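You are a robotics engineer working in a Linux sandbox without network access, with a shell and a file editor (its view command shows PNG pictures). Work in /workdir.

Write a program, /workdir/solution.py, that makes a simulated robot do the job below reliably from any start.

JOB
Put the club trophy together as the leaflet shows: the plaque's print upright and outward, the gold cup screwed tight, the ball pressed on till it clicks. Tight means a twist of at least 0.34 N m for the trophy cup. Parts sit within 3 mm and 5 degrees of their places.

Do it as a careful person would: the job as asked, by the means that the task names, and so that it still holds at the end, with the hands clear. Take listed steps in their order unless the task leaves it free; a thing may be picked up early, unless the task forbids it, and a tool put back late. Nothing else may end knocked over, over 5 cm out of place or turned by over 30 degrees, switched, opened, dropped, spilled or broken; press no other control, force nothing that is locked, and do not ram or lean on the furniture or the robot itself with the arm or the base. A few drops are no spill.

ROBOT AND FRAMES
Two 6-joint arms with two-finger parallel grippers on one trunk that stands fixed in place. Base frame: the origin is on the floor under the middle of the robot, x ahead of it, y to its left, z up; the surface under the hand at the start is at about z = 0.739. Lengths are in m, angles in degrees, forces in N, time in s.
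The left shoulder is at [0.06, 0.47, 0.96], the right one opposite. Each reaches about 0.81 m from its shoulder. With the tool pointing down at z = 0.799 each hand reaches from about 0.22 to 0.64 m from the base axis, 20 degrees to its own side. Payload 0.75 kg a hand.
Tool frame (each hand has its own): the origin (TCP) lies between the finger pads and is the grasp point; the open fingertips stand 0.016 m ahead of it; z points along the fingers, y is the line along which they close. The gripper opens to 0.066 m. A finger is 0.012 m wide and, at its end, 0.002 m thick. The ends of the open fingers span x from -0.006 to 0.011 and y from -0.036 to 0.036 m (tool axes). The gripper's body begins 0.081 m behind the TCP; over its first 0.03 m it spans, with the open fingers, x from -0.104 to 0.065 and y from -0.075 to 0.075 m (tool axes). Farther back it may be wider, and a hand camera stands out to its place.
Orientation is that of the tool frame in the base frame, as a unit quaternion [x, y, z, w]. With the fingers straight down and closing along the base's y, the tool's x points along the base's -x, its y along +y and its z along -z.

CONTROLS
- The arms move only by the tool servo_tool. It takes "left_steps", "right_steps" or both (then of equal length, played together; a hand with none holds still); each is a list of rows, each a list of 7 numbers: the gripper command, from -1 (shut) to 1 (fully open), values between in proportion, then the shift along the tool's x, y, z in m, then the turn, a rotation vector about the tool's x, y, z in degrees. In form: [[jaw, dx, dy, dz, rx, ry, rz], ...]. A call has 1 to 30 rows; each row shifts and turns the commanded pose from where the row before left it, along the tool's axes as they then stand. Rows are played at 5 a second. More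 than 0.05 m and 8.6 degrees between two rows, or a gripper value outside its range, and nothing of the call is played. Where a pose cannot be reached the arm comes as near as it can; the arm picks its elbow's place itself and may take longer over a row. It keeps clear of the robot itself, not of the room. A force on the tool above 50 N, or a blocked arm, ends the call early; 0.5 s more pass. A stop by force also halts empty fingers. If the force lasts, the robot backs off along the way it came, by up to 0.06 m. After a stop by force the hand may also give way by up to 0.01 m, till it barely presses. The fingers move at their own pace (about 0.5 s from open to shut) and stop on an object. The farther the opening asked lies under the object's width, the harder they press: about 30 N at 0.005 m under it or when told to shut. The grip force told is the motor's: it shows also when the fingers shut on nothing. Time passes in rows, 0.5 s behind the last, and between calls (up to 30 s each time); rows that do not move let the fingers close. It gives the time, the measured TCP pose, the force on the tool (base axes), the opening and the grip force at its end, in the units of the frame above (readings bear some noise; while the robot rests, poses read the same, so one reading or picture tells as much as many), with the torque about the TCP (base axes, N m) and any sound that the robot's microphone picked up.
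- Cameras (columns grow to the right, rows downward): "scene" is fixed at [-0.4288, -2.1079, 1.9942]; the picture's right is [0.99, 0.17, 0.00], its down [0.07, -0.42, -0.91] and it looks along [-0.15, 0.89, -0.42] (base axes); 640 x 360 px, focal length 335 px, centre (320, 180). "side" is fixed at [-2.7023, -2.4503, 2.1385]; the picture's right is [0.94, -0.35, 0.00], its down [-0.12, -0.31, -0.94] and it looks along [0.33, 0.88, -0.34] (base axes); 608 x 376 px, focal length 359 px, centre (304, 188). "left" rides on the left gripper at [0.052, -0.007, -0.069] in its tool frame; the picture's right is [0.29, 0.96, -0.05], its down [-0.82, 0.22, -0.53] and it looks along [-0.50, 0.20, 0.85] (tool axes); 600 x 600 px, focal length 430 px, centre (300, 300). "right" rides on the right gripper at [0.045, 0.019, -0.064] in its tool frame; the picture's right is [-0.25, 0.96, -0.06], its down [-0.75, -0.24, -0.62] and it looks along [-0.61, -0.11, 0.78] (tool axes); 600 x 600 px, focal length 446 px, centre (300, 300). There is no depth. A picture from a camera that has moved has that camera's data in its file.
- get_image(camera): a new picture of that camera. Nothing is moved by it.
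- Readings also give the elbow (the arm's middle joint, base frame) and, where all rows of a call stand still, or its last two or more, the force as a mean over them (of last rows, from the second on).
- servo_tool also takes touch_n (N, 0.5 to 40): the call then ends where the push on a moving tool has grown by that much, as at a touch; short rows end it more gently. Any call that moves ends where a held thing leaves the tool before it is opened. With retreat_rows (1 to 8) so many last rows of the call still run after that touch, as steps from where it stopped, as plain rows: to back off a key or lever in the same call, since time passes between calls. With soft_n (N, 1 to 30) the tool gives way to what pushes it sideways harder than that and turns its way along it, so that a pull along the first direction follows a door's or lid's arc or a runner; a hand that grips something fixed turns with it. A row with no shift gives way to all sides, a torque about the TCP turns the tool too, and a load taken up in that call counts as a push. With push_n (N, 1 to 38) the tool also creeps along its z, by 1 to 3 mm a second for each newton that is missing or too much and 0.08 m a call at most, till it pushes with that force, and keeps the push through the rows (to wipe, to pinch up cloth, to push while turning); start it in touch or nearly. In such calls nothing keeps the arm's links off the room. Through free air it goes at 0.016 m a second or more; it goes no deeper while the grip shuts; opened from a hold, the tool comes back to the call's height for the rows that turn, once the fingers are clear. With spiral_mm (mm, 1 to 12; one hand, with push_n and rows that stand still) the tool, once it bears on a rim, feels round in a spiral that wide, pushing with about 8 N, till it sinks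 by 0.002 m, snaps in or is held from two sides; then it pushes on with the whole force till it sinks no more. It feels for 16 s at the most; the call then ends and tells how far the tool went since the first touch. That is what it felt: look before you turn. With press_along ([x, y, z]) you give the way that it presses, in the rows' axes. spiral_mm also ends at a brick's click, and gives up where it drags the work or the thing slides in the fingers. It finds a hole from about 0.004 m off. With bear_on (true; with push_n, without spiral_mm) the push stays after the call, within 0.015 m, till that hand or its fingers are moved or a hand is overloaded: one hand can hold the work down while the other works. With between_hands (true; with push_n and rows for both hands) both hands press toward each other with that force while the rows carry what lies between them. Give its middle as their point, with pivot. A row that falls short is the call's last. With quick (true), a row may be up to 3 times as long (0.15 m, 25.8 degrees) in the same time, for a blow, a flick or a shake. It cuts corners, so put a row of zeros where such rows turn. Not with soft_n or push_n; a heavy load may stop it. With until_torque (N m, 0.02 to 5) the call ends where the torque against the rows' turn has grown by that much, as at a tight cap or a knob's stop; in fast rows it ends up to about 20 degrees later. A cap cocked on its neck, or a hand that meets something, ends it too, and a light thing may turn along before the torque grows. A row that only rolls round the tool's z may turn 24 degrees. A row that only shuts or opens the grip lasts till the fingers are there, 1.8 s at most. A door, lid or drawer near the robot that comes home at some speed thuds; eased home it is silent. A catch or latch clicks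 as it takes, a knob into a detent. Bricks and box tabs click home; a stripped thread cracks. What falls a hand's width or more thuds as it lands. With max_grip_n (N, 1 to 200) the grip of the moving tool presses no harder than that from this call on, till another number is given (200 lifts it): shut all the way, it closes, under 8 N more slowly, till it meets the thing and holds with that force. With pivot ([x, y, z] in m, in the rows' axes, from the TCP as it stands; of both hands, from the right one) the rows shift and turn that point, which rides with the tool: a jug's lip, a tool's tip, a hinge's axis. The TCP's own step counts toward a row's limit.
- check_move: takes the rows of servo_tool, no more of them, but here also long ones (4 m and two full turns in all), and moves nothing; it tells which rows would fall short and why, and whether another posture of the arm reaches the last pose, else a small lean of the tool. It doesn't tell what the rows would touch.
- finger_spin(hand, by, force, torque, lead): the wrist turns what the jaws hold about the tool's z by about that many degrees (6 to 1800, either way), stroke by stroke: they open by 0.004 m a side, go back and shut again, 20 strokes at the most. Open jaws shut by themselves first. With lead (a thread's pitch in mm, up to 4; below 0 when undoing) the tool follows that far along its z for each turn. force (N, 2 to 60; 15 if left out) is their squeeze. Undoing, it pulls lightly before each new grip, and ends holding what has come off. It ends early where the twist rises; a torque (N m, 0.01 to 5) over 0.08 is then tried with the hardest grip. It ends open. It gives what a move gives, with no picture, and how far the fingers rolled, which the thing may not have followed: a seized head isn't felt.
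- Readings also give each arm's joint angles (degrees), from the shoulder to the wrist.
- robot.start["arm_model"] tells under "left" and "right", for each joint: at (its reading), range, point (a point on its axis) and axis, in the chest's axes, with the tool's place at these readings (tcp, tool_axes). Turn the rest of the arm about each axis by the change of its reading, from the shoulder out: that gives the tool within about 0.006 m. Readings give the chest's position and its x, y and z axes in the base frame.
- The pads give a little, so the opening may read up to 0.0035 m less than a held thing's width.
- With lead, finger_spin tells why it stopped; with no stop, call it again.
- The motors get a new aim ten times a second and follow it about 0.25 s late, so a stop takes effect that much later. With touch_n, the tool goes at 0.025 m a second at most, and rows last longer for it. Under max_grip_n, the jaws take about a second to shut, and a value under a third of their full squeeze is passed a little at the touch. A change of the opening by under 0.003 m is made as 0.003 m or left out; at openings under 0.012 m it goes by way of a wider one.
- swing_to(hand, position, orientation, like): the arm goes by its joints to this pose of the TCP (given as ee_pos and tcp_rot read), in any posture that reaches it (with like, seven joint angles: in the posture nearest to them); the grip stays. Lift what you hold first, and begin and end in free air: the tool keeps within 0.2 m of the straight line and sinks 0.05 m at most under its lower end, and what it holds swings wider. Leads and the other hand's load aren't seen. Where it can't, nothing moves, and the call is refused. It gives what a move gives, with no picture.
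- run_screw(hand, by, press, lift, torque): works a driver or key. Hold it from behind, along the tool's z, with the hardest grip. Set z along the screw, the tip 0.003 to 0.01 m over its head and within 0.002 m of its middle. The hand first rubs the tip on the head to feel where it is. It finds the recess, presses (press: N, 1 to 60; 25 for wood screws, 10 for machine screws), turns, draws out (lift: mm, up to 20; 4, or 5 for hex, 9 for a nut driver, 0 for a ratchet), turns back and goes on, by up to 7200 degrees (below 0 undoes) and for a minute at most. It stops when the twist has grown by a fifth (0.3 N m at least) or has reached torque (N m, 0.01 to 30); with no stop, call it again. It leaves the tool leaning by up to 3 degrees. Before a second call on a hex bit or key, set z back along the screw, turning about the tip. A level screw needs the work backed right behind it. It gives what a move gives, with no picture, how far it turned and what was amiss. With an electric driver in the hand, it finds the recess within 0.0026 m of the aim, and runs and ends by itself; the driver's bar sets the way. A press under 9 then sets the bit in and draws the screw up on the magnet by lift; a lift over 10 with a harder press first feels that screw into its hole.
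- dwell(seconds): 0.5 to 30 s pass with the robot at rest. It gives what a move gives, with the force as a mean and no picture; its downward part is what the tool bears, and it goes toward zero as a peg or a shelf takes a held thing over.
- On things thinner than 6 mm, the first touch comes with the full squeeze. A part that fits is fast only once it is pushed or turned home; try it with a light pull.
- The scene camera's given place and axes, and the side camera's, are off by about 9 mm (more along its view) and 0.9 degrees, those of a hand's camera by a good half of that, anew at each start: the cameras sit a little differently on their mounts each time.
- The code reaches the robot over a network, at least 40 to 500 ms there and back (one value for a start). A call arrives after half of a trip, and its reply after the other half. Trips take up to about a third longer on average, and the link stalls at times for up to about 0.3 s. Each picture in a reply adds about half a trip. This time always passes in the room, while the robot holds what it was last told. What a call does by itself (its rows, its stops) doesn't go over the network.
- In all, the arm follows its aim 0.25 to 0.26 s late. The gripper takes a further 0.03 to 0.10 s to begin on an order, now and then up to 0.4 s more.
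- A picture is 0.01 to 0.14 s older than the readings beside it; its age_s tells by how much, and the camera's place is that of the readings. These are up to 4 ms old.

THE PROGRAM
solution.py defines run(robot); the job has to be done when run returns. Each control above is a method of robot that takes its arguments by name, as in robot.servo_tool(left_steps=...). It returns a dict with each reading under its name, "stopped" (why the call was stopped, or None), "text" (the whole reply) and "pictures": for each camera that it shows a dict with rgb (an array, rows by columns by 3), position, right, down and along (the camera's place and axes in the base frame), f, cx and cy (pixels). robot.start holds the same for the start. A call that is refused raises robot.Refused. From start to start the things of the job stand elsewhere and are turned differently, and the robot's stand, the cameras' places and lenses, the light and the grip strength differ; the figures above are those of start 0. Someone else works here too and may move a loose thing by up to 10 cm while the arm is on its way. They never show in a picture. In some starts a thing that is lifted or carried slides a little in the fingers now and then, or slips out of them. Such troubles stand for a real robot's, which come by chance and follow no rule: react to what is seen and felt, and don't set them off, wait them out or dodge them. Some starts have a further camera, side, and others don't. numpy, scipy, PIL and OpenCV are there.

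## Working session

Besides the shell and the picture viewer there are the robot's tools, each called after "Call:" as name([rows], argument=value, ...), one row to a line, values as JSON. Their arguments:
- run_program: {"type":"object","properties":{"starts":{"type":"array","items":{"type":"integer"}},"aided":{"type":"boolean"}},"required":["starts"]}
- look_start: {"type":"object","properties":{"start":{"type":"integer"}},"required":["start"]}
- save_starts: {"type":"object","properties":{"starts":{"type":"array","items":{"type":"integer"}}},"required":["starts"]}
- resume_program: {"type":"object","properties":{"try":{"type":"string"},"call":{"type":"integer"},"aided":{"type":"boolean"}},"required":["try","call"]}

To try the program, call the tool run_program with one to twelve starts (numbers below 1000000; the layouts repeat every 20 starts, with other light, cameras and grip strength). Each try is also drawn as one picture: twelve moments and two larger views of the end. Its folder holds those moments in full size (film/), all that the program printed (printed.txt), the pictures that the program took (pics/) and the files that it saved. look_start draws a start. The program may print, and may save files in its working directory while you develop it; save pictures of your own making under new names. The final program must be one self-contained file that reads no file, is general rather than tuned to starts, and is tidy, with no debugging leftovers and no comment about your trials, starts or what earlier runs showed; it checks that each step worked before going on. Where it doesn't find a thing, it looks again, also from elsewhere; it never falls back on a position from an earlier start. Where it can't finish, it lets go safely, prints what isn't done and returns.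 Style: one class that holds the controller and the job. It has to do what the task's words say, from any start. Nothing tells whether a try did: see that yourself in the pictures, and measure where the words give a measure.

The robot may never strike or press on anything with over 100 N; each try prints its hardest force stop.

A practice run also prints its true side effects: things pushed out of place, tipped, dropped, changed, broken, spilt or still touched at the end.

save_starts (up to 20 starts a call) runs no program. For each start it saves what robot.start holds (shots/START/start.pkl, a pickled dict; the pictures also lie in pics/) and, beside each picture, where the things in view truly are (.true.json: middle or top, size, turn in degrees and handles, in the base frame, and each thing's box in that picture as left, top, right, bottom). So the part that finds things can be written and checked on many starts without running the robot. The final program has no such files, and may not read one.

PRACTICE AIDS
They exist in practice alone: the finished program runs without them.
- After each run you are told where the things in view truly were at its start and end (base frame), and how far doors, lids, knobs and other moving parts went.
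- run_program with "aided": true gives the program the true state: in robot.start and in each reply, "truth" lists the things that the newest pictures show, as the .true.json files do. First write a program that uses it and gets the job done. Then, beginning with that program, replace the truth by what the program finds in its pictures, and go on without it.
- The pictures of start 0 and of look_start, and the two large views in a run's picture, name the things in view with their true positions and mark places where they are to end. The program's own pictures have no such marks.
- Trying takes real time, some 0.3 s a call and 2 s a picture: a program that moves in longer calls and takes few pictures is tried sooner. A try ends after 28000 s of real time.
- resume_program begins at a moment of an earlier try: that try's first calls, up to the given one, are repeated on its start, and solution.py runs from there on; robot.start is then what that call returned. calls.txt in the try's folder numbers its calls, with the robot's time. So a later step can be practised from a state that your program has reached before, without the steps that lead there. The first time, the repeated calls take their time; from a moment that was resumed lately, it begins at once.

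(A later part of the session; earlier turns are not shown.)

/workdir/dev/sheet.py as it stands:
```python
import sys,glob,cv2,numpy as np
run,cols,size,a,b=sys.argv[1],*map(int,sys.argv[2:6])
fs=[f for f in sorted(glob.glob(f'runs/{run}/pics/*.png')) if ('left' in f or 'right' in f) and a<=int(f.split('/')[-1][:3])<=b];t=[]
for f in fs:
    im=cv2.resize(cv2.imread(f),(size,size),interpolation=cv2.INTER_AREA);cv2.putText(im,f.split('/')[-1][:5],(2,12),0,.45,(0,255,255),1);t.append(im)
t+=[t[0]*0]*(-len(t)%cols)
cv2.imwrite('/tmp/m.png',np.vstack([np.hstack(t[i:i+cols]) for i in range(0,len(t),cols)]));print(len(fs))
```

View /tmp/m.png

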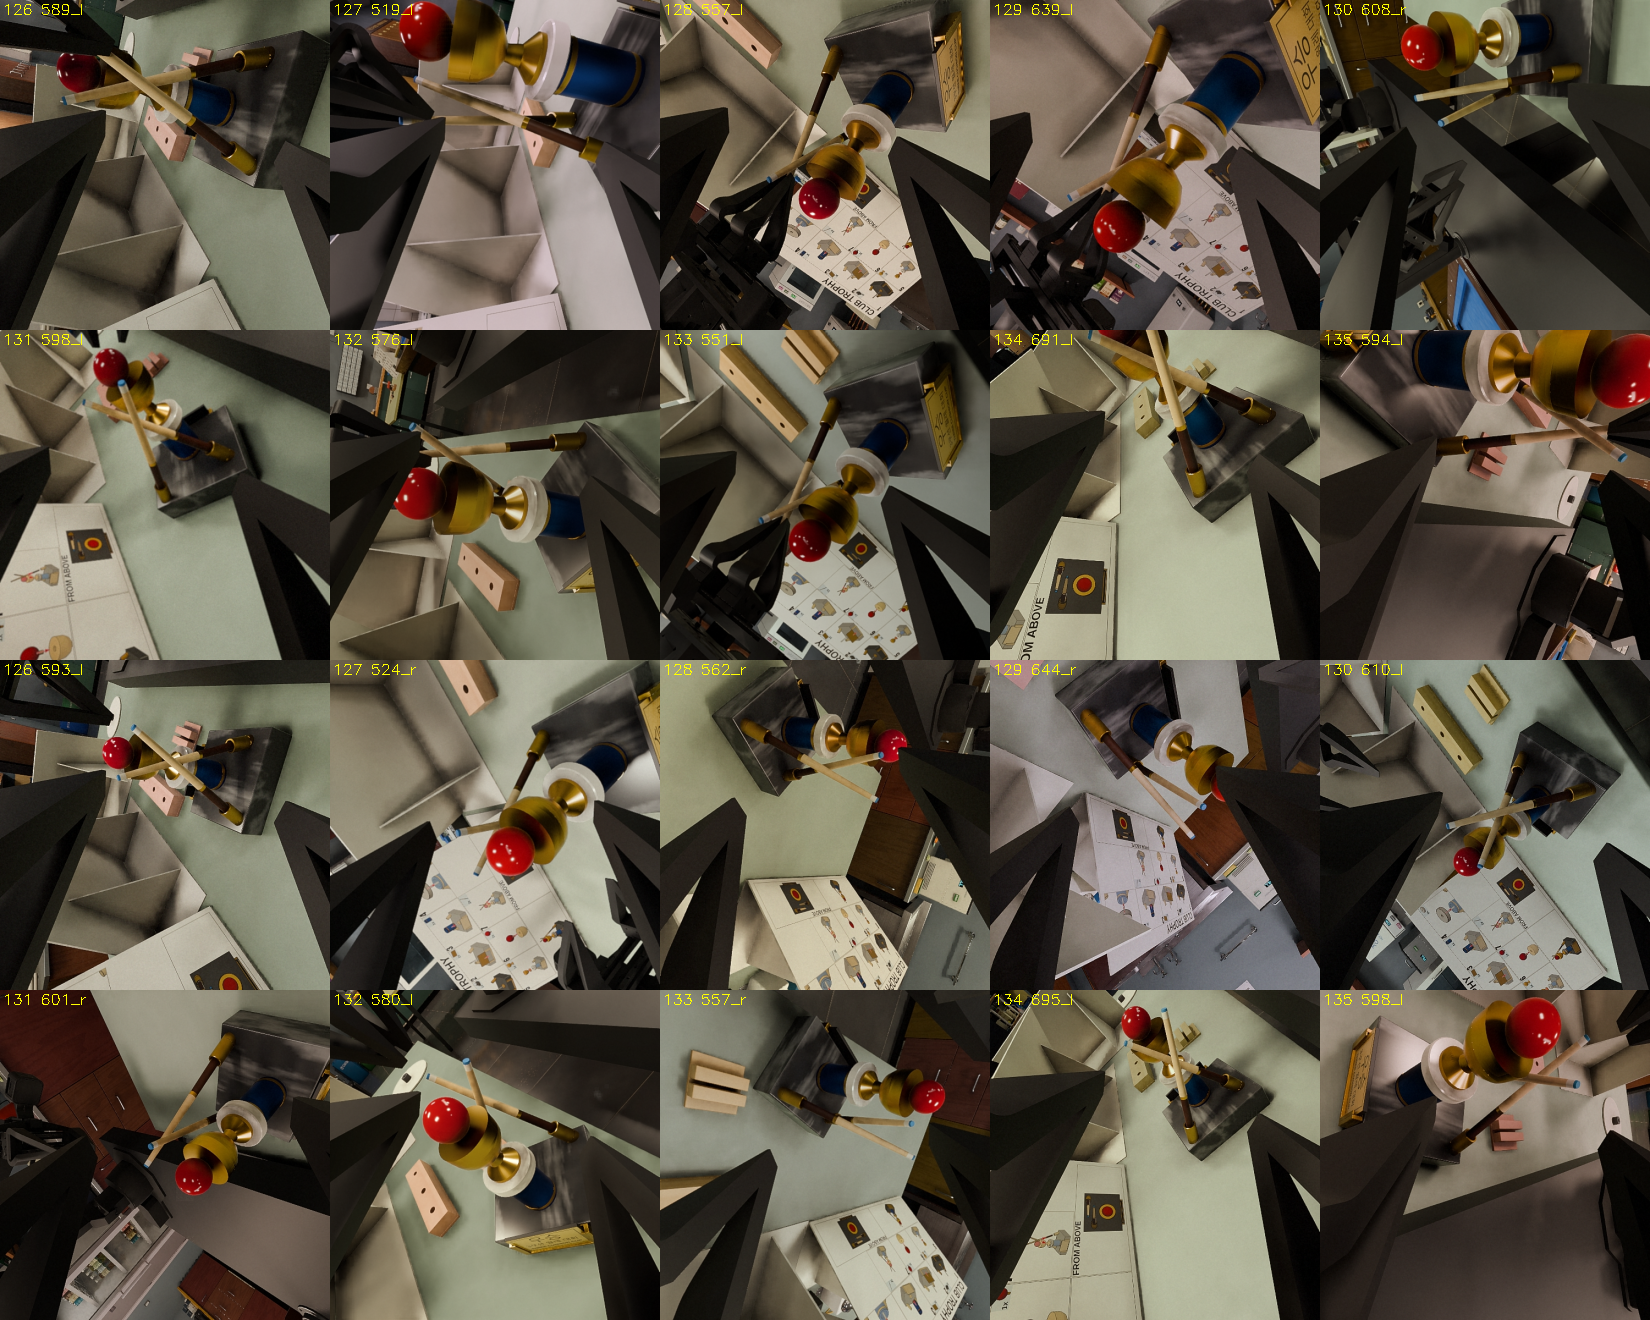

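```bash
cd /workdir && grep -n "isn't where it was" -B14 -A3 solution.py | head -90; python dev/sheet.py 050_start134 8 200 560 700; cp /tmp/m.png /tmp/m1.png; python dev/sheet.py 050_start134 8 200 220 400
```

```text
1263-    def require(self, view, name):
1264-        """Gives a thing up for lost if it should have shown in the view and didn't, unless the fingers still feel it."""
1265-        if view.seen[name] < -0.3:
1266-            if self.parent[name] in HANDS and self.grasped(self.parent[name]):
1267-                self.unsettle(name, 2)
1268-                raise RuntimeError(f"the {name} has moved in the fingers")
1269-            self.lose(name)
1270-
1271-    def forget(self, name):
1272-        self.clues = [self.middle(name)]
1273-        del self.parent[name]
1274-
1275-    def lose(self, name):
1276-        self.forget(name)
1277:        raise RuntimeError(f"the {name} isn't where it was")
1278-
1279-    # ------------------------------------------------------------ moving
1280-
38
27
```

View /tmp/m1.png

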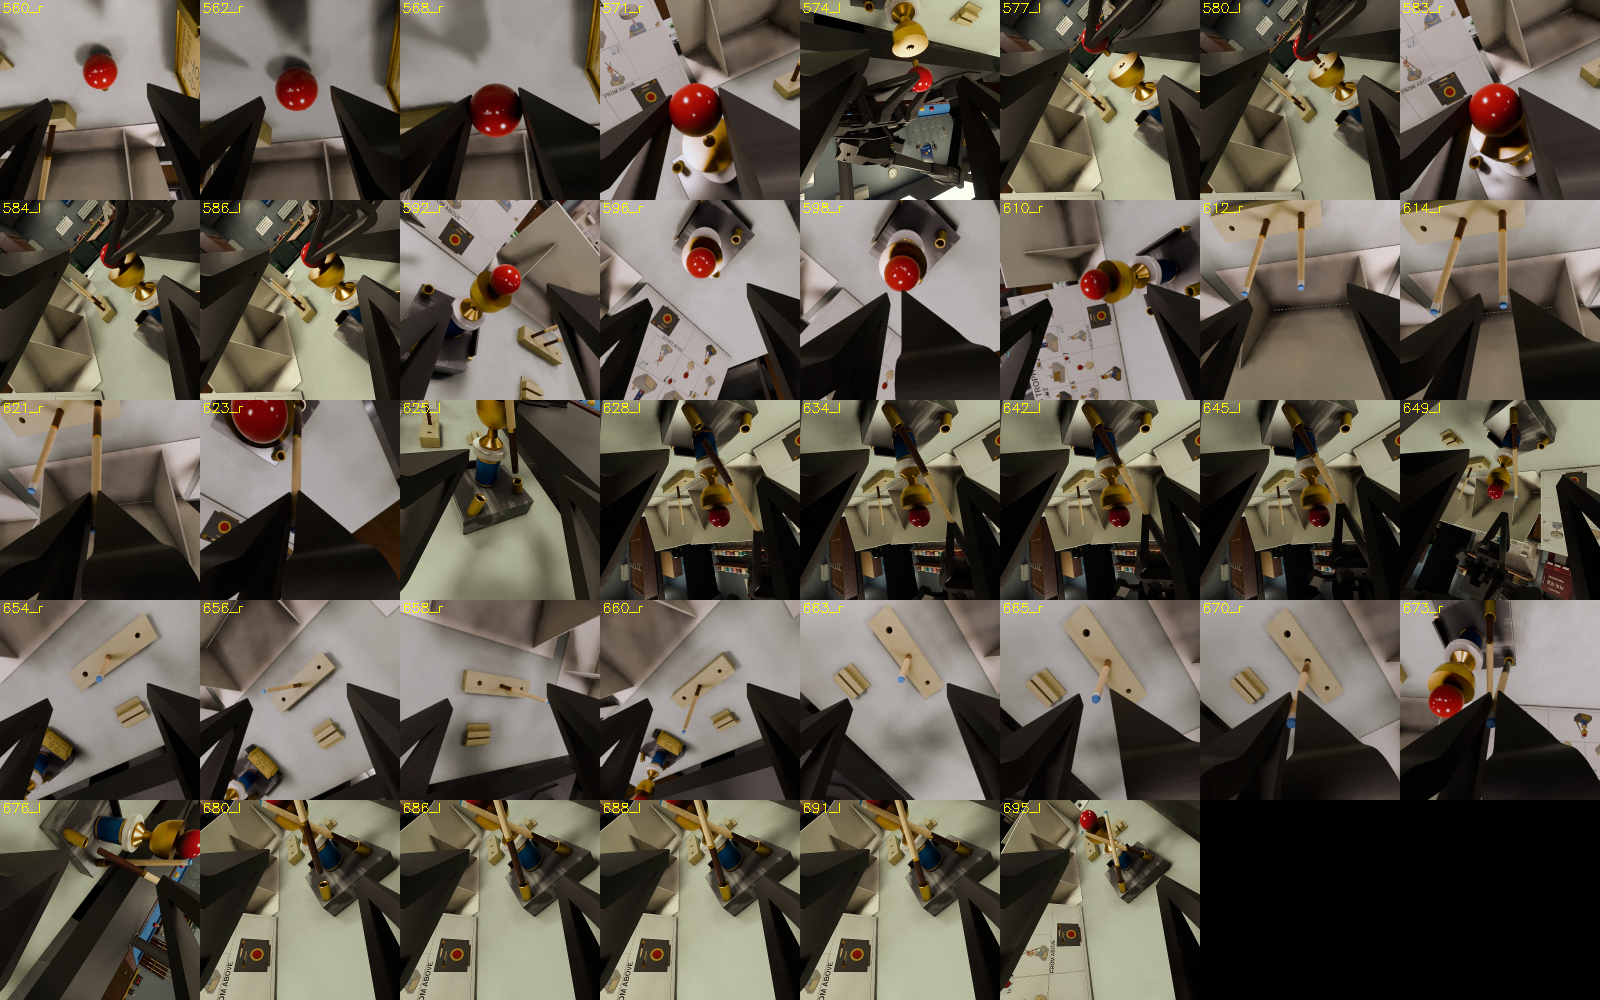

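View /tmp/m.png

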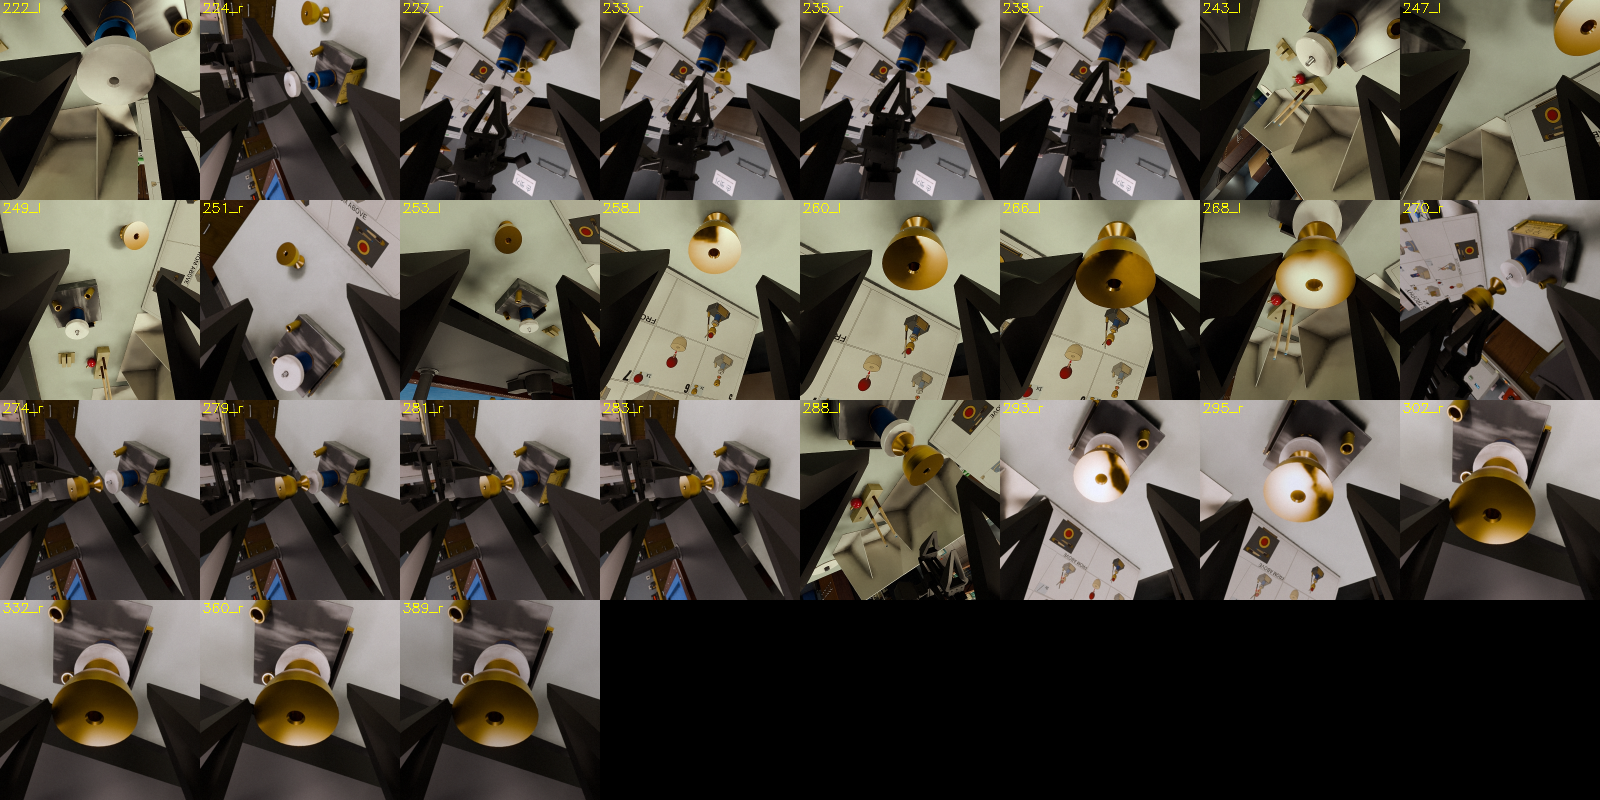

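Call:
run_program(starts=[136,137,138,139,140,141,142,143,144,145])

```text
start 136: the program ran to its end; ended at 805 s after 283 calls; force stops 0; side effects: tr cup on the floor; picture: runs/051_start136/film.png
truly, at the start (base frame, m): trophy base middle [0.475, 0.062, 0.794], turned 9.0 degrees; model cue middle [0.517, -0.167, 0.823], turned -89.0 degrees; model cue middle [0.517, -0.222, 0.823], turned -89.0 degrees; trophy column middle [0.331, 0.101, 0.762], turned 76.0 degrees; marble disc middle [0.318, 0.338, 0.738], turned 59.0 degrees; plaque middle [0.387, -0.194, 0.762], turned -89.0 degrees; trophy cup middle [0.333, 0.193, 0.762], turned 8.0 degrees; wiring chart middle [0.703, -0.185, 0.867], turned 91.0 degrees; trophy leaflet middle [0.7, 0.245, 0.867], turned -89.0 degrees
truly, at the end (base frame, m): trophy base middle [0.379, -0.064, 0.794], turned 3.0 degrees; model cue middle [0.517, -0.167, 0.823], turned -89.0 degrees; model cue middle [0.517, -0.222, 0.823], turned -89.0 degrees; trophy column middle [0.379, -0.073, 0.802], turned -8.0 degrees; marble disc middle [0.38, -0.073, 0.839], turned 145.0 degrees; plaque middle [0.382, -0.122, 0.762], turned 2.0 degrees; trophy cup middle [-0.604, 0.05, 0.014], turned -142.0 degrees; ball finial middle [0.566, -0.313, 0.749], turned 172.0 degrees
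base: the base isn't where it was
cup: the cup isn't where it was
can't find the cup
Not done: cup, ball, first cue, second cue

start 137: the program ran to its end; ended at 1314 s after 620 calls; force stops 0; side effects: none; picture: runs/051_start137/film.png
truly, at the start (base frame, m): trophy base middle [0.471, 0.066, 0.797], turned -72.0 degrees; model cue middle [0.526, -0.081, 0.824], turned -85.0 degrees; model cue middle [0.53, -0.134, 0.824], turned -85.0 degrees; trophy column middle [0.481, 0.266, 0.767], turned -135.0 degrees; marble disc middle [0.345, 0.23, 0.743], turned -176.0 degrees; plaque middle [0.398, -0.116, 0.767], turned -85.0 degrees; trophy cup middle [0.33, 0.091, 0.767], turned 125.0 degrees; ball finial middle [0.47, -0.099, 0.752], turned 100.0 degrees; wiring chart middle [0.713, -0.083, 0.862], turned 95.0 degrees
truly, at the end (base frame, m): trophy base middle [0.355, 0.062, 0.797], turned -72.0 degrees; model cue middle [0.382, 0.082, 0.855], turned -111.0 degrees; model cue middle [0.405, 0.066, 0.855], turned 27.0 degrees; trophy column middle [0.347, 0.058, 0.805], turned 41.0 degrees; marble disc middle [0.347, 0.059, 0.84], turned -100.0 degrees; plaque middle [0.302, 0.046, 0.767], turned -72.0 degrees; trophy cup middle [0.347, 0.059, 0.875], turned 0.0 degrees; ball finial middle [0.346, 0.059, 0.915], turned 159.0 degrees
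plaque: the plaque doesn't go in
The trophy is put together.

start 138: the program ran to its end; ended at 1163 s after 559 calls; force stops 0; side effects: none; picture: runs/051_start138/film.png
truly, at the start (base frame, m): trophy base middle [0.418, -0.035, 0.813], turned -107.0 degrees; model cue middle [0.462, -0.155, 0.842], turned -86.0 degrees; model cue middle [0.465, -0.212, 0.842], turned -86.0 degrees; trophy column middle [0.433, 0.134, 0.78], turned 65.0 degrees; marble disc middle [0.309, 0.163, 0.755], turned -97.0 degrees; plaque middle [0.333, -0.19, 0.78], turned -86.0 degrees; trophy cup middle [0.333, 0.375, 0.78], turned -106.0 degrees; ball finial middle [0.266, -0.188, 0.769], turned -113.0 degrees; trophy leaflet middle [0.626, 0.281, 0.874], turned -91.0 degrees; wiring chart middle [0.649, -0.165, 0.874], turned 94.0 degrees
truly, at the end (base frame, m): trophy base middle [0.311, -0.038, 0.813], turned -108.0 degrees; model cue middle [0.346, -0.037, 0.875], turned -1.0 degrees; model cue middle [0.357, -0.065, 0.875], turned 2.0 degrees; trophy column middle [0.301, -0.034, 0.822], turned -63.0 degrees; marble disc middle [0.302, -0.035, 0.859], turned -67.0 degrees; plaque middle [0.254, -0.019, 0.78], turned -108.0 degrees; trophy cup middle [0.301, -0.035, 0.896], turned -124.0 degrees; ball finial middle [0.302, -0.035, 0.939], turned -60.0 degrees
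plaque: the base isn't where it was
The trophy is put together.

start 139: the program ran to its end; ended at 959 s after 487 calls; force stops 0; side effects: none; picture: runs/051_start139/film.png
truly, at the start (base frame, m): trophy base middle [0.313, 0.009, 0.803], turned 166.0 degrees; model cue middle [0.422, -0.131, 0.833], turned -86.0 degrees; model cue middle [0.426, -0.189, 0.833], turned -86.0 degrees; trophy column middle [0.405, 0.326, 0.77], turned -55.0 degrees; marble disc middle [0.375, 0.16, 0.744], turned -160.0 degrees; plaque middle [0.294, -0.168, 0.77], turned -86.0 degrees; trophy cup middle [0.257, 0.375, 0.77], turned 114.0 degrees; ball finial middle [0.472, -0.067, 0.758], turned -48.0 degrees; trophy leaflet middle [0.568, 0.291, 0.866], turned -79.0 degrees; wiring chart middle [0.609, -0.141, 0.866], turned 94.0 degrees
truly, at the end (base frame, m): trophy base middle [0.292, -0.039, 0.803], turned 162.0 degrees; model cue middle [0.292, -0.075, 0.867], turned -18.0 degrees; model cue middle [0.263, -0.086, 0.867], turned 160.0 degrees; trophy column middle [0.295, -0.029, 0.812], turned -107.0 degrees; marble disc middle [0.295, -0.03, 0.85], turned -137.0 degrees; plaque middle [0.31, 0.02, 0.77], turned 162.0 degrees; trophy cup middle [0.295, -0.029, 0.888], turned 159.0 degrees; ball finial middle [0.294, -0.029, 0.932], turned 170.0 degrees; trophy leaflet middle [0.568, 0.291, 0.866], turned -79.0 degrees
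The trophy is put together.

start 140: the program ran to its end; ended at 1025 s after 532 calls; force stops 0; side effects: none; picture: runs/051_start140/film.png
truly, at the start (base frame, m): trophy base middle [0.543, 0.0, 0.798], turned -161.0 degrees; model cue middle [0.555, -0.18, 0.826], turned -86.0 degrees; model cue middle [0.559, -0.233, 0.826], turned -86.0 degrees; trophy column middle [0.395, 0.108, 0.768], turned 140.0 degrees; marble disc middle [0.466, 0.137, 0.745], turned 81.0 degrees; plaque middle [0.427, -0.211, 0.768], turned -86.0 degrees; trophy cup middle [0.538, 0.235, 0.768], turned 8.0 degrees; ball finial middle [0.424, -0.088, 0.753], turned 99.0 degrees
truly, at the end (base frame, m): trophy base middle [0.403, -0.088, 0.798], turned -165.0 degrees; model cue middle [0.422, -0.116, 0.856], turned 3.0 degrees; model cue middle [0.405, -0.138, 0.856], turned -177.0 degrees; trophy column middle [0.401, -0.08, 0.806], turned 49.0 degrees; marble disc middle [0.401, -0.079, 0.841], turned 133.0 degrees; plaque middle [0.389, -0.034, 0.768], turned -165.0 degrees; trophy cup middle [0.401, -0.08, 0.876], turned 137.0 degrees; ball finial middle [0.401, -0.08, 0.916], turned -59.0 degrees
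The trophy is put together.

start 141: the program ran to its end; ended at 1108 s after 523 calls; force stops 0; side effects: none; picture: runs/051_start141/film.png
truly, at the start (base frame, m): trophy base middle [0.357, -0.201, 0.797], turned -112.0 degrees; model cue middle [0.433, -0.325, 0.827], turned -94.0 degrees; model cue middle [0.428, -0.383, 0.827], turned -94.0 degrees; trophy column middle [0.386, 0.24, 0.763], turned 86.0 degrees; marble disc middle [0.363, 0.141, 0.738], turned -35.0 degrees; plaque middle [0.301, -0.344, 0.763], turned -94.0 degrees; trophy cup middle [0.403, 0.001, 0.763], turned -138.0 degrees; ball finial middle [0.405, -0.498, 0.752], turned -44.0 degrees; trophy leaflet middle [0.667, 0.069, 0.859], turned -94.0 degrees; wiring chart middle [0.617, -0.362, 0.859], turned 86.0 degrees
truly, at the end (base frame, m): trophy base middle [0.297, -0.09, 0.797], turned -113.0 degrees; model cue middle [0.333, -0.092, 0.861], turned 122.0 degrees; model cue middle [0.341, -0.122, 0.861], turned -7.0 degrees; trophy column middle [0.287, -0.085, 0.806], turned -1.0 degrees; marble disc middle [0.287, -0.086, 0.844], turned 27.0 degrees; plaque middle [0.239, -0.065, 0.763], turned -113.0 degrees; trophy cup middle [0.287, -0.086, 0.883], turned -91.0 degrees; ball finial middle [0.287, -0.086, 0.927], turned -163.0 degrees
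The trophy is put together.

start 142: the program ran to its end; ended at 1278 s after 590 calls; force stops 0; side effects: none; picture: runs/051_start142/film.png
truly, at the start (base frame, m): trophy base middle [0.458, 0.028, 0.805], turned 176.0 degrees; model cue middle [0.505, -0.126, 0.836], turned -85.0 degrees; model cue middle [0.51, -0.185, 0.836], turned -85.0 degrees; trophy column middle [0.323, 0.04, 0.772], turned -84.0 degrees; marble disc middle [0.48, 0.216, 0.746], turned -178.0 degrees; plaque middle [0.378, -0.165, 0.772], turned -85.0 degrees; trophy cup middle [0.33, 0.298, 0.772], turned 8.0 degrees; ball finial middle [0.322, -0.105, 0.76], turned 125.0 degrees
truly, at the end (base frame, m): trophy base middle [0.345, -0.037, 0.805], turned -172.0 degrees; model cue middle [0.361, -0.07, 0.87], turned 153.0 degrees; model cue middle [0.34, -0.093, 0.87], turned -139.0 degrees; trophy column middle [0.344, -0.028, 0.814], turned -19.0 degrees; marble disc middle [0.344, -0.027, 0.853], turned -134.0 degrees; plaque middle [0.337, 0.024, 0.772], turned -172.0 degrees; trophy cup middle [0.344, -0.027, 0.892], turned -47.0 degrees; ball finial middle [0.343, -0.028, 0.937], turned -114.0 degrees
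The trophy is put together.

start 143: the program ran to its end; ended at 1095 s after 506 calls; force stops 0; side effects: none; picture: runs/051_start143/film.png
truly, at the start (base frame, m): trophy base middle [0.353, 0.091, 0.795], turned 13.0 degrees; model cue middle [0.411, -0.259, 0.824], turned -85.0 degrees; model cue middle [0.416, -0.313, 0.824], turned -85.0 degrees; trophy column middle [0.306, -0.186, 0.764], turned -160.0 degrees; marble disc middle [0.259, 0.184, 0.74], turned -132.0 degrees; plaque middle [0.283, -0.295, 0.764], turned -85.0 degrees; trophy cup middle [0.329, -0.048, 0.764], turned 8.0 degrees; ball finial middle [0.334, -0.402, 0.754], turned -35.0 degrees; trophy leaflet middle [0.549, 0.187, 0.861], turned -77.0 degrees; wiring chart middle [0.598, -0.261, 0.861], turned 95.0 degrees
truly, at the end (base frame, m): trophy base middle [0.285, 0.075, 0.795], turned 11.0 degrees; model cue middle [0.268, 0.105, 0.855], turned 91.0 degrees; model cue middle [0.287, 0.126, 0.855], turned -147.0 degrees; trophy column middle [0.286, 0.066, 0.804], turned 74.0 degrees; marble disc middle [0.286, 0.066, 0.84], turned 160.0 degrees; plaque middle [0.295, 0.018, 0.764], turned 11.0 degrees; trophy cup middle [0.286, 0.066, 0.875], turned -2.0 degrees; ball finial middle [0.287, 0.066, 0.917], turned -36.0 degrees; trophy leaflet middle [0.549, 0.187, 0.861], turned -77.0 degrees; wiring chart middle [0.598, -0.261, 0.861], turned 95.0 degrees
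base: the base isn't where it was
The trophy is put together.

start 144: the program ran to its end; ended at 1340 s after 686 calls; force stops 0; side effects: none; picture: runs/051_start144/film.png
truly, at the start (base frame, m): trophy base middle [0.446, -0.043, 0.804], turned -68.0 degrees; model cue middle [0.469, -0.191, 0.831], turned -86.0 degrees; model cue middle [0.473, -0.244, 0.831], turned -86.0 degrees; trophy column middle [0.368, 0.114, 0.773], turned -21.0 degrees; marble disc middle [0.281, -0.012, 0.75], turned 49.0 degrees; plaque middle [0.341, -0.224, 0.773], turned -86.0 degrees; trophy cup middle [0.454, 0.214, 0.773], turned 61.0 degrees; wiring chart middle [0.656, -0.195, 0.879], turned 94.0 degrees; trophy leaflet middle [0.626, 0.234, 0.879], turned -86.0 degrees
truly, at the end (base frame, m): trophy base middle [0.306, -0.029, 0.804], turned -95.0 degrees; model cue middle [0.339, -0.021, 0.862], turned -61.0 degrees; model cue middle [0.354, -0.044, 0.862], turned -147.0 degrees; trophy column middle [0.298, -0.028, 0.812], turned 168.0 degrees; marble disc middle [0.297, -0.028, 0.847], turned 6.0 degrees; plaque middle [0.25, -0.024, 0.773], turned -95.0 degrees; trophy cup middle [0.297, -0.028, 0.882], turned 176.0 degrees; ball finial middle [0.297, -0.029, 0.923], turned -50.0 degrees
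plaque: the base isn't where it was
ball: the ball has turned in the fingers
The trophy is put together.

start 145: the program ran to its end; ended at 1158 s after 525 calls; force stops 0; side effects: none; picture: runs/051_start145/film.png
truly, at the start (base frame, m): trophy base middle [0.383, 0.1, 0.812], turned -37.0 degrees; model cue middle [0.421, -0.096, 0.843], turned -83.0 degrees; model cue middle [0.428, -0.155, 0.843], turned -83.0 degrees; trophy column middle [0.257, -0.02, 0.779], turned 42.0 degrees; marble disc middle [0.319, 0.328, 0.753], turned 6.0 degrees; plaque middle [0.296, -0.14, 0.779], turned -83.0 degrees; trophy cup middle [0.255, 0.203, 0.779], turned 32.0 degrees; ball finial middle [0.242, -0.165, 0.767], turned 70.0 degrees; trophy leaflet middle [0.562, 0.35, 0.876], turned -80.0 degrees; wiring chart middle [0.609, -0.098, 0.876], turned 97.0 degrees; yellow lead middle [0.792, 0.361, 0.75]
truly, at the end (base frame, m): trophy base middle [0.356, 0.056, 0.812], turned -45.0 degrees; model cue middle [0.372, 0.089, 0.877], turned -155.0 degrees; model cue middle [0.403, 0.085, 0.877], turned -155.0 degrees; trophy column middle [0.349, 0.049, 0.821], turned 54.0 degrees; marble disc middle [0.349, 0.048, 0.86], turned 14.0 degrees; plaque middle [0.312, 0.012, 0.779], turned -46.0 degrees; trophy cup middle [0.349, 0.049, 0.898], turned -121.0 degrees; ball finial middle [0.349, 0.048, 0.943], turned -91.0 degrees; trophy leaflet middle [0.562, 0.35, 0.876], turned -80.0 degrees
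The trophy is put together.
```

```bash
cd /workdir; ls runs/051_start136/pics/*.png | wc -l; ls runs/051_start136/pics/*.png | xargs -n1 basename | tr '\n' ' ' | sed 's/.png//g'; python dev/sheet.py 051_start136 8 200 170 290
```

```text
106
000_left 000_right 000_scene 000_side 006_left 009_left 012_left 014_left 017_left 019_left 022_right 024_right 028_right 030_right 033_right 035_right 040_left 042_left 045_left 048_right 054_left 056_left 070_left 073_right 075_right 079_right 081_right 089_right 092_right 095_left 098_left 101_left 105_right 106_left 108_right 112_left 120_left 124_right 125_left 127_right 131_left 135_left 140_left 144_left 151_right 154_right 156_right 165_right 167_right 170_left 173_left 177_left 179_left 181_left 186_right 191_left 193_left 200_left 203_left 205_right 209_right 212_right 217_right 220_right 225_left 228_left 230_left 241_left 243_right 245_left 249_left 251_left 253_left 255_left 257_left 259_left 262_right 264_right 266_right 268_right 270_right 272_right 274_left 277_left 279_left 281_left 283_left 285_left 287_right 289_right 292_right 294_right 296_right 298_right 300_left 303_left 305_left 307_left 309_left 311_left 313_right 315_right 317_right 320_right 322_right 324_right 41
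```

View /tmp/m.png

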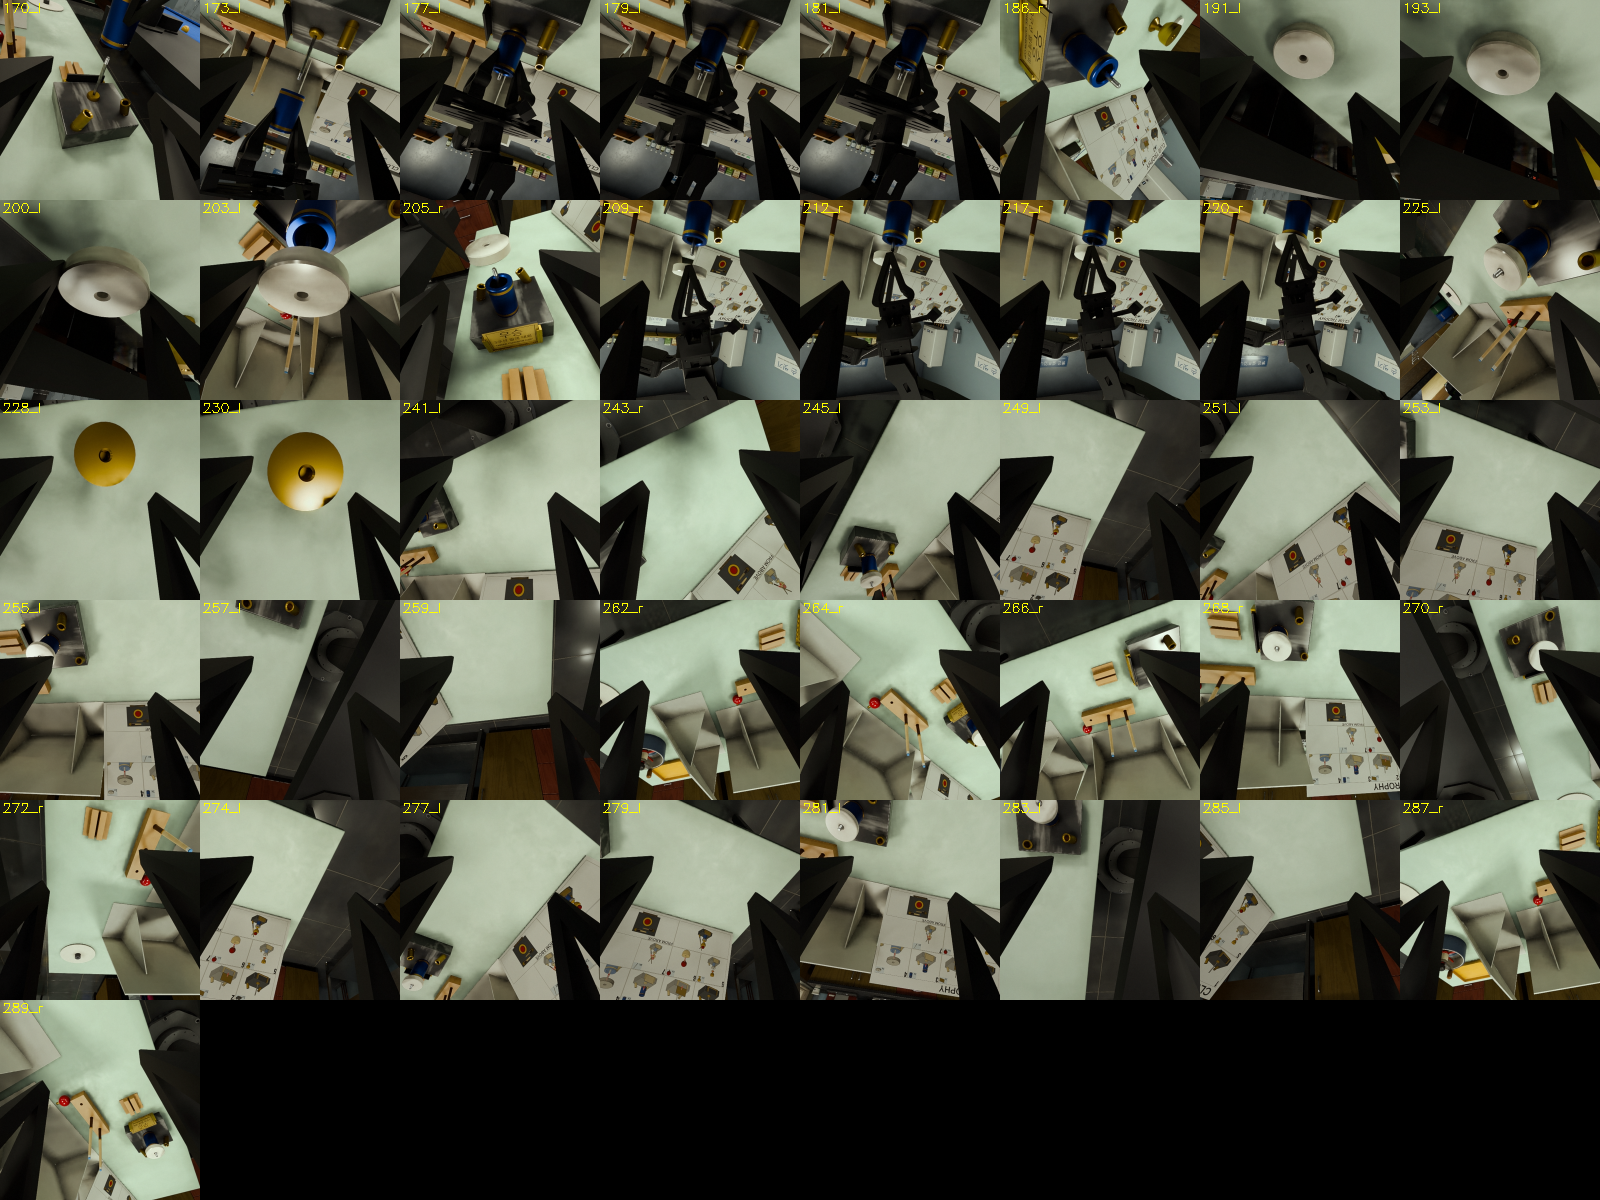

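View /workdir/runs/051_start136/film.png

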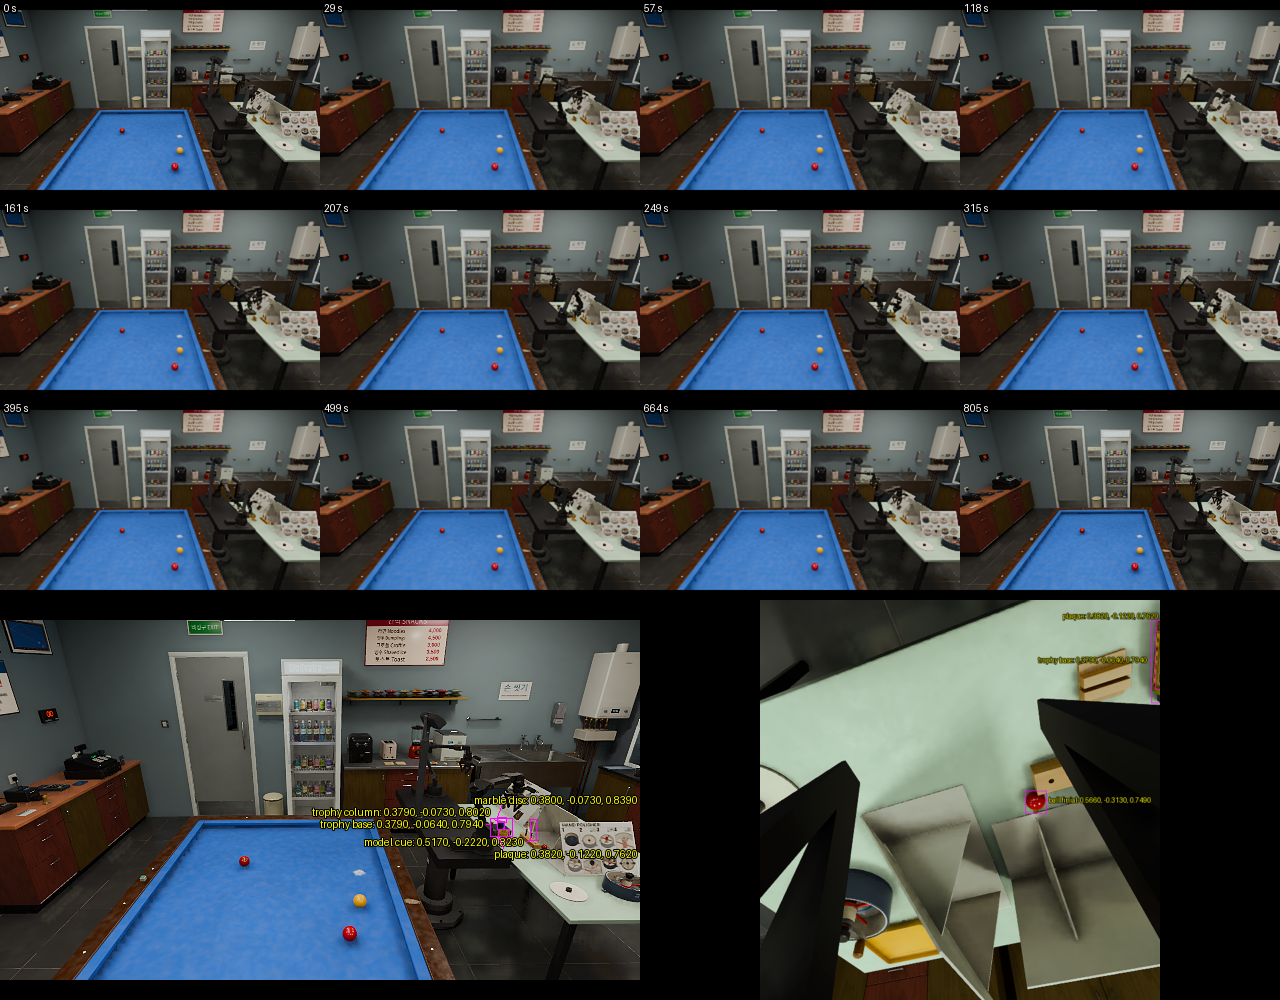

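```bash
cd /workdir && cat runs/051_start136/pics/230_left.json; echo; cat runs/051_start136/pics/241_left.json; echo; sed -n 195,232p runs/051_start136/calls.txt | tr '\n' ';'; cat dev/t_go.py; cat dev/rec.py
```

```text
{"position": [0.3278, 0.1711, 0.8861], "right": [0.1869, 0.9653, 0.1821], "down": [0.9442, -0.2276, 0.2381], "along": [0.2713, 0.1274, -0.9541], "f": 442.2, "cx": 300.0, "cy": 300.0, "age_s": 0.029}
{"position": [0.3534, 0.3022, 1.0565], "right": [0.3199, 0.8995, -0.2976], "down": [0.9295, -0.2371, 0.2826], "along": [0.1837, -0.367, -0.9119], "f": 442.2, "cx": 300.0, "cy": 300.0, "age_s": 0.016}
195 516.5 s get_image;196 518.3 s servo_tool;197 520.6 s servo_tool;198 522.2 s servo_tool;199 524.2 s servo_tool;200 526.8 s servo_tool;201 527.9 s swing_to;202 529.0 s swing_to;203 532.0 s servo_tool;204 534.1 s servo_tool;205 534.6 s get_image;206 540.4 s servo_tool;207 540.8 s get_image;208 545.2 s servo_tool;209 545.6 s get_image;210 572.7 s servo_tool;211 578.0 s servo_tool;212 578.4 s get_image;213 582.6 s servo_tool;214 583.0 s get_image;215 588.2 s servo_tool;216 588.6 s get_image;217 591.4 s servo_tool;218 591.8 s get_image;219 597.4 s servo_tool;220 597.8 s get_image;221 600.8 s servo_tool;222 601.2 s get_image;223 605.7 s servo_tool;224 606.1 s get_image;225 610.3 s servo_tool;226 610.7 s get_image;227 615.9 s servo_tool;228 616.4 s get_image;229 619.2 s servo_tool;230 619.6 s get_image;231 625.2 s servo_tool;232 625.7 s get_image;def run(robot):
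    b=revive(robot,*GO[START]);b.commanded={};b.__dict__.setdefault('fast',set())
    for h in HANDS: b.anchor(h)
    all(b.accomplish(n) for n in list(SEATS)[len(b.done)-1:UPTO])
    for h in sorted(HANDS,key=lambda h:bool(b.held(h))): b.stand_back(h)
    print(b.done)
import pickle,time,traceback,os
np.set_printoptions(precision=2,suppress=True,linewidth=220)
cv2.setNumThreads(1)
LOG=open('log.txt','w')
def log(*a): print(*a,file=LOG,flush=True)
class Recorder:
    def __init__(s,robot):
        s.r=robot;s.start=robot.start;s.Refused=robot.Refused;s.n=0;s.f=open('replies.pkl','wb');s.save('start',{},s.start);s.truth={}
    def save(s,name,kw,r):
        r=dict(r);r['pictures']={c:{k:v for k,v in p.items() if k!='rgb'} for c,p in r['pictures'].items()}
        pickle.dump((name,kw,r),s.f);s.f.flush()
    def __getattr__(s,name):
        def call(**kw):
            r=getattr(s.r,name)(**kw);s.n+=1;s.save(name,kw,r)
            extra=[l for l in r['text'].split('\n') if l and not l.startswith(('t:','left_','right_','chest','head','left joints','right joints','stops so far'))]
            if extra and name!='get_image': log('  >>',s.n,name,str(extra)[:230])
            return r
        return call
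def fmt(d): return '[%s | %s]'%(' '.join('%.1f'%x for x in d[:3]/MM),' '.join('%.1f'%x for x in d[3:]/DEG))
class Dev(TrophyBuilder):
    fits=[]
    def rel(s,n):
        T=inv(s.goal(n))@s.place(n);d=offset(T,pose())
        if n!='plaque': d[3:]=np.cross(EZ,T[:3,2])
        d[:2]=apply(T,SEATS[n].tip*s.size*EZ)[:2]
        return fmt(d)
    def look(s,hand,*names):
        s.txt='';v=super().look(hand,*names);n=s.held('left') or s.held('right')
        log(s.robot.n,'look',hand,s.txt,(n+' '+s.rel(n)) if n in SEATS and SEATS[n].host in s.parent else '');return v
    def measure(s,view,name,stale=False,doubt=0):
        global LAST
        LAST=[];s.uns=0;a=s.in_view(view,s.place(name));r=super().measure(view,name,stale,doubt);b=s.in_view(view,s.place(name))
        if r and not stale:
            f=max([f for f in LAST if f],key=merit,default=None);m=s.forms[name].middle
            s.txt=getattr(s,'txt','')+' %s(%.1f s%.2f d%.1f%s)'%(name[:3],r,f.support if f else 0,norm(apply(a,m)-apply(b,m))/MM,'!'*(s.uns-1))
            if f: pickle.dump((s.robot.n,name,r,imaged(view,f.samples,f.pose)[0].astype('f4'),f.supports.astype('f2'),f.support,f.colours),FITS);FITS.flush()
        return r
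    def unsettle(s,*a): s.uns=getattr(s,'uns',0)+1;return super().unsettle(*a)
    def settle(s,hand,T,tip,tol):
        n=s.robot.n;e=lambda:fmt(offset(inv(T@tip)@s.tool(hand)@tip,pose()));a=e();super().settle(hand,T,tip,tol)
        if s.robot.n>n: log(s.robot.n,' settle',s.robot.n-n,a,'->',e())
    def glide(s,hand,T,*a,**k):
        super().glide(hand,T,*a,**k);n=s.held(hand)
        log(s.robot.n,' glide',fmt(offset(s.tool(hand),T)),'F',s.reply[hand+'_contact_force'],'gap %.1f'%(s.gap(hand)/MM),s.rel(n) if n in SEATS and SEATS[n].host in s.parent else '')
FITS=open('fits.pkl','wb');LAST=[];_locate=locate
def locate(*a,**k):
    f=_locate(*a,**k);LAST.append(f);return f
def _wrap(m):
    def f(s,*a,**k):
        x=[v for v in a if isinstance(v,str)]
        if m=='pick': x+=[a[1].hand,'cost %.1f tilt %.0f'%(s.handling(a[1].hand,a[0],s.place(a[0]),a[1].grip[None],a[1].width)[0][0],angle(a[1].grip[:3,2],-EZ)/DEG),(a[1].grip@PADS)[:3,3].round(3)*1e3,'at',s.middle(a[0]).round(3)*1e3,'up %.2f'%s.place(a[0])[2,2]]
        if m=='drag': x+=[s.rod()[:2,3],s.site]
        log(s.robot.n,'==',m,*x,'t %.0f cpu %.0f'%(s.reply['t'],time.process_time()))
        try: r=getattr(TrophyBuilder,m)(s,*a,**k)
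        except Exception as e:
            if not hasattr(e,'told'): log(s.robot.n,'XX',m,repr(e),'<',*[f.name for f in traceback.extract_tb(e.__traceback__)[2:] if f.name!='f']);e.told=1
            raise
        if m=='seated': log(s.robot.n,'== seated?',a[0],r,s.rel(a[0]))
        if m=='identify': log(s.robot.n,'== found?',a[0],s.parent.get(a[0]),*([s.middle(a[0]).round(3)*1e3,s.place(a[0])[:3,2]] if s.known(a[0]) else []))
        return r
    return f
for _m in 'survey identify find_peg pick insert release put_down screw press drag hand_over show_print read_print seated slide_out find_stuck'.split():
    if hasattr(TrophyBuilder,_m): setattr(Dev,_m,_wrap(_m))
def _twist(s,h):
    t=TrophyBuilder.twist(s,h);t>.15 and log(s.robot.n,' twist %.2f q6 %.1f'%(t,s.joints[h][5]/DEG),s.reply[h+'_contact_force'],'z %.1f'%(s.tool(h)[2,3]/MM));return t
Dev.twist=_twist
def _adv(s,n):
    keep(s,str(s.robot.n))
    try: TrophyBuilder.advance(s,n)
    except (KeyError,IndexError) as e: log(traceback.format_exc());raise ValueError(e)
    except Exception as e:
        if not hasattr(e,'told'): log(s.robot.n,'XX',repr(e),'<',*[f.name for f in traceback.extract_tb(e.__traceback__)[2:] if f.name!='f'])
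        raise
Dev.advance=_adv
_let=lettering
def lettering(*a):
    r=_let(*a);log('== lettering',r);return r
START=int(os.getcwd().split('start')[-1].split('_')[0])
def seed(robot):
    import sys;sys.path.insert(0,'/workdir/dev');src=open('/workdir/dev/replay.py').read();exec(src[src.index('def true_world'):],globals())
    b=Dev(Recorder(robot))
    for h in HANDS: b.photograph(h,robot.start['pictures'][h]);b.anchor(h)
    s,tz,W=true_world(START)
    b.assume(lambda:np.array([b.size-s,b.table-tz]),[.01,.002])
    for n in KINDS:
        b.suppose(n,W[n],spread((3,3,1.5),(.3,.3,1)))
        if KINDS[n].rests is not None: b.assume_resting(n,KINDS[n].rests[0])
    if b.place('rack')[0,1]<0: b.state['rack']=b.state['rack']@about_z(180)
    b.forms['ball']=GLOBE
    for h in HANDS: b.park(h)
    return b
def keep(b,tag):
    pickle.dump({k:v for k,v in b.__dict__.items() if k!='robot'},open('state_%s.pkl'%tag,'wb'))
def revive(robot,run,tag):
    b=Dev.__new__(Dev);b.__dict__.update(pickle.load(open('/workdir/runs/%s_start%d/state_%s.pkl'%(run,START,tag),'rb')));b.robot=Recorder(robot);b.__dict__.setdefault('doubt',0);_same(b);return b
def _same(b):
    for n,f in b.forms.items():
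        b.forms[n]=next((g for g in (KINDS[n].form,BLANK,GLOBE) if len(g.spots)==len(f.spots) and np.array_equal(g.corners,f.corners)),f)
```

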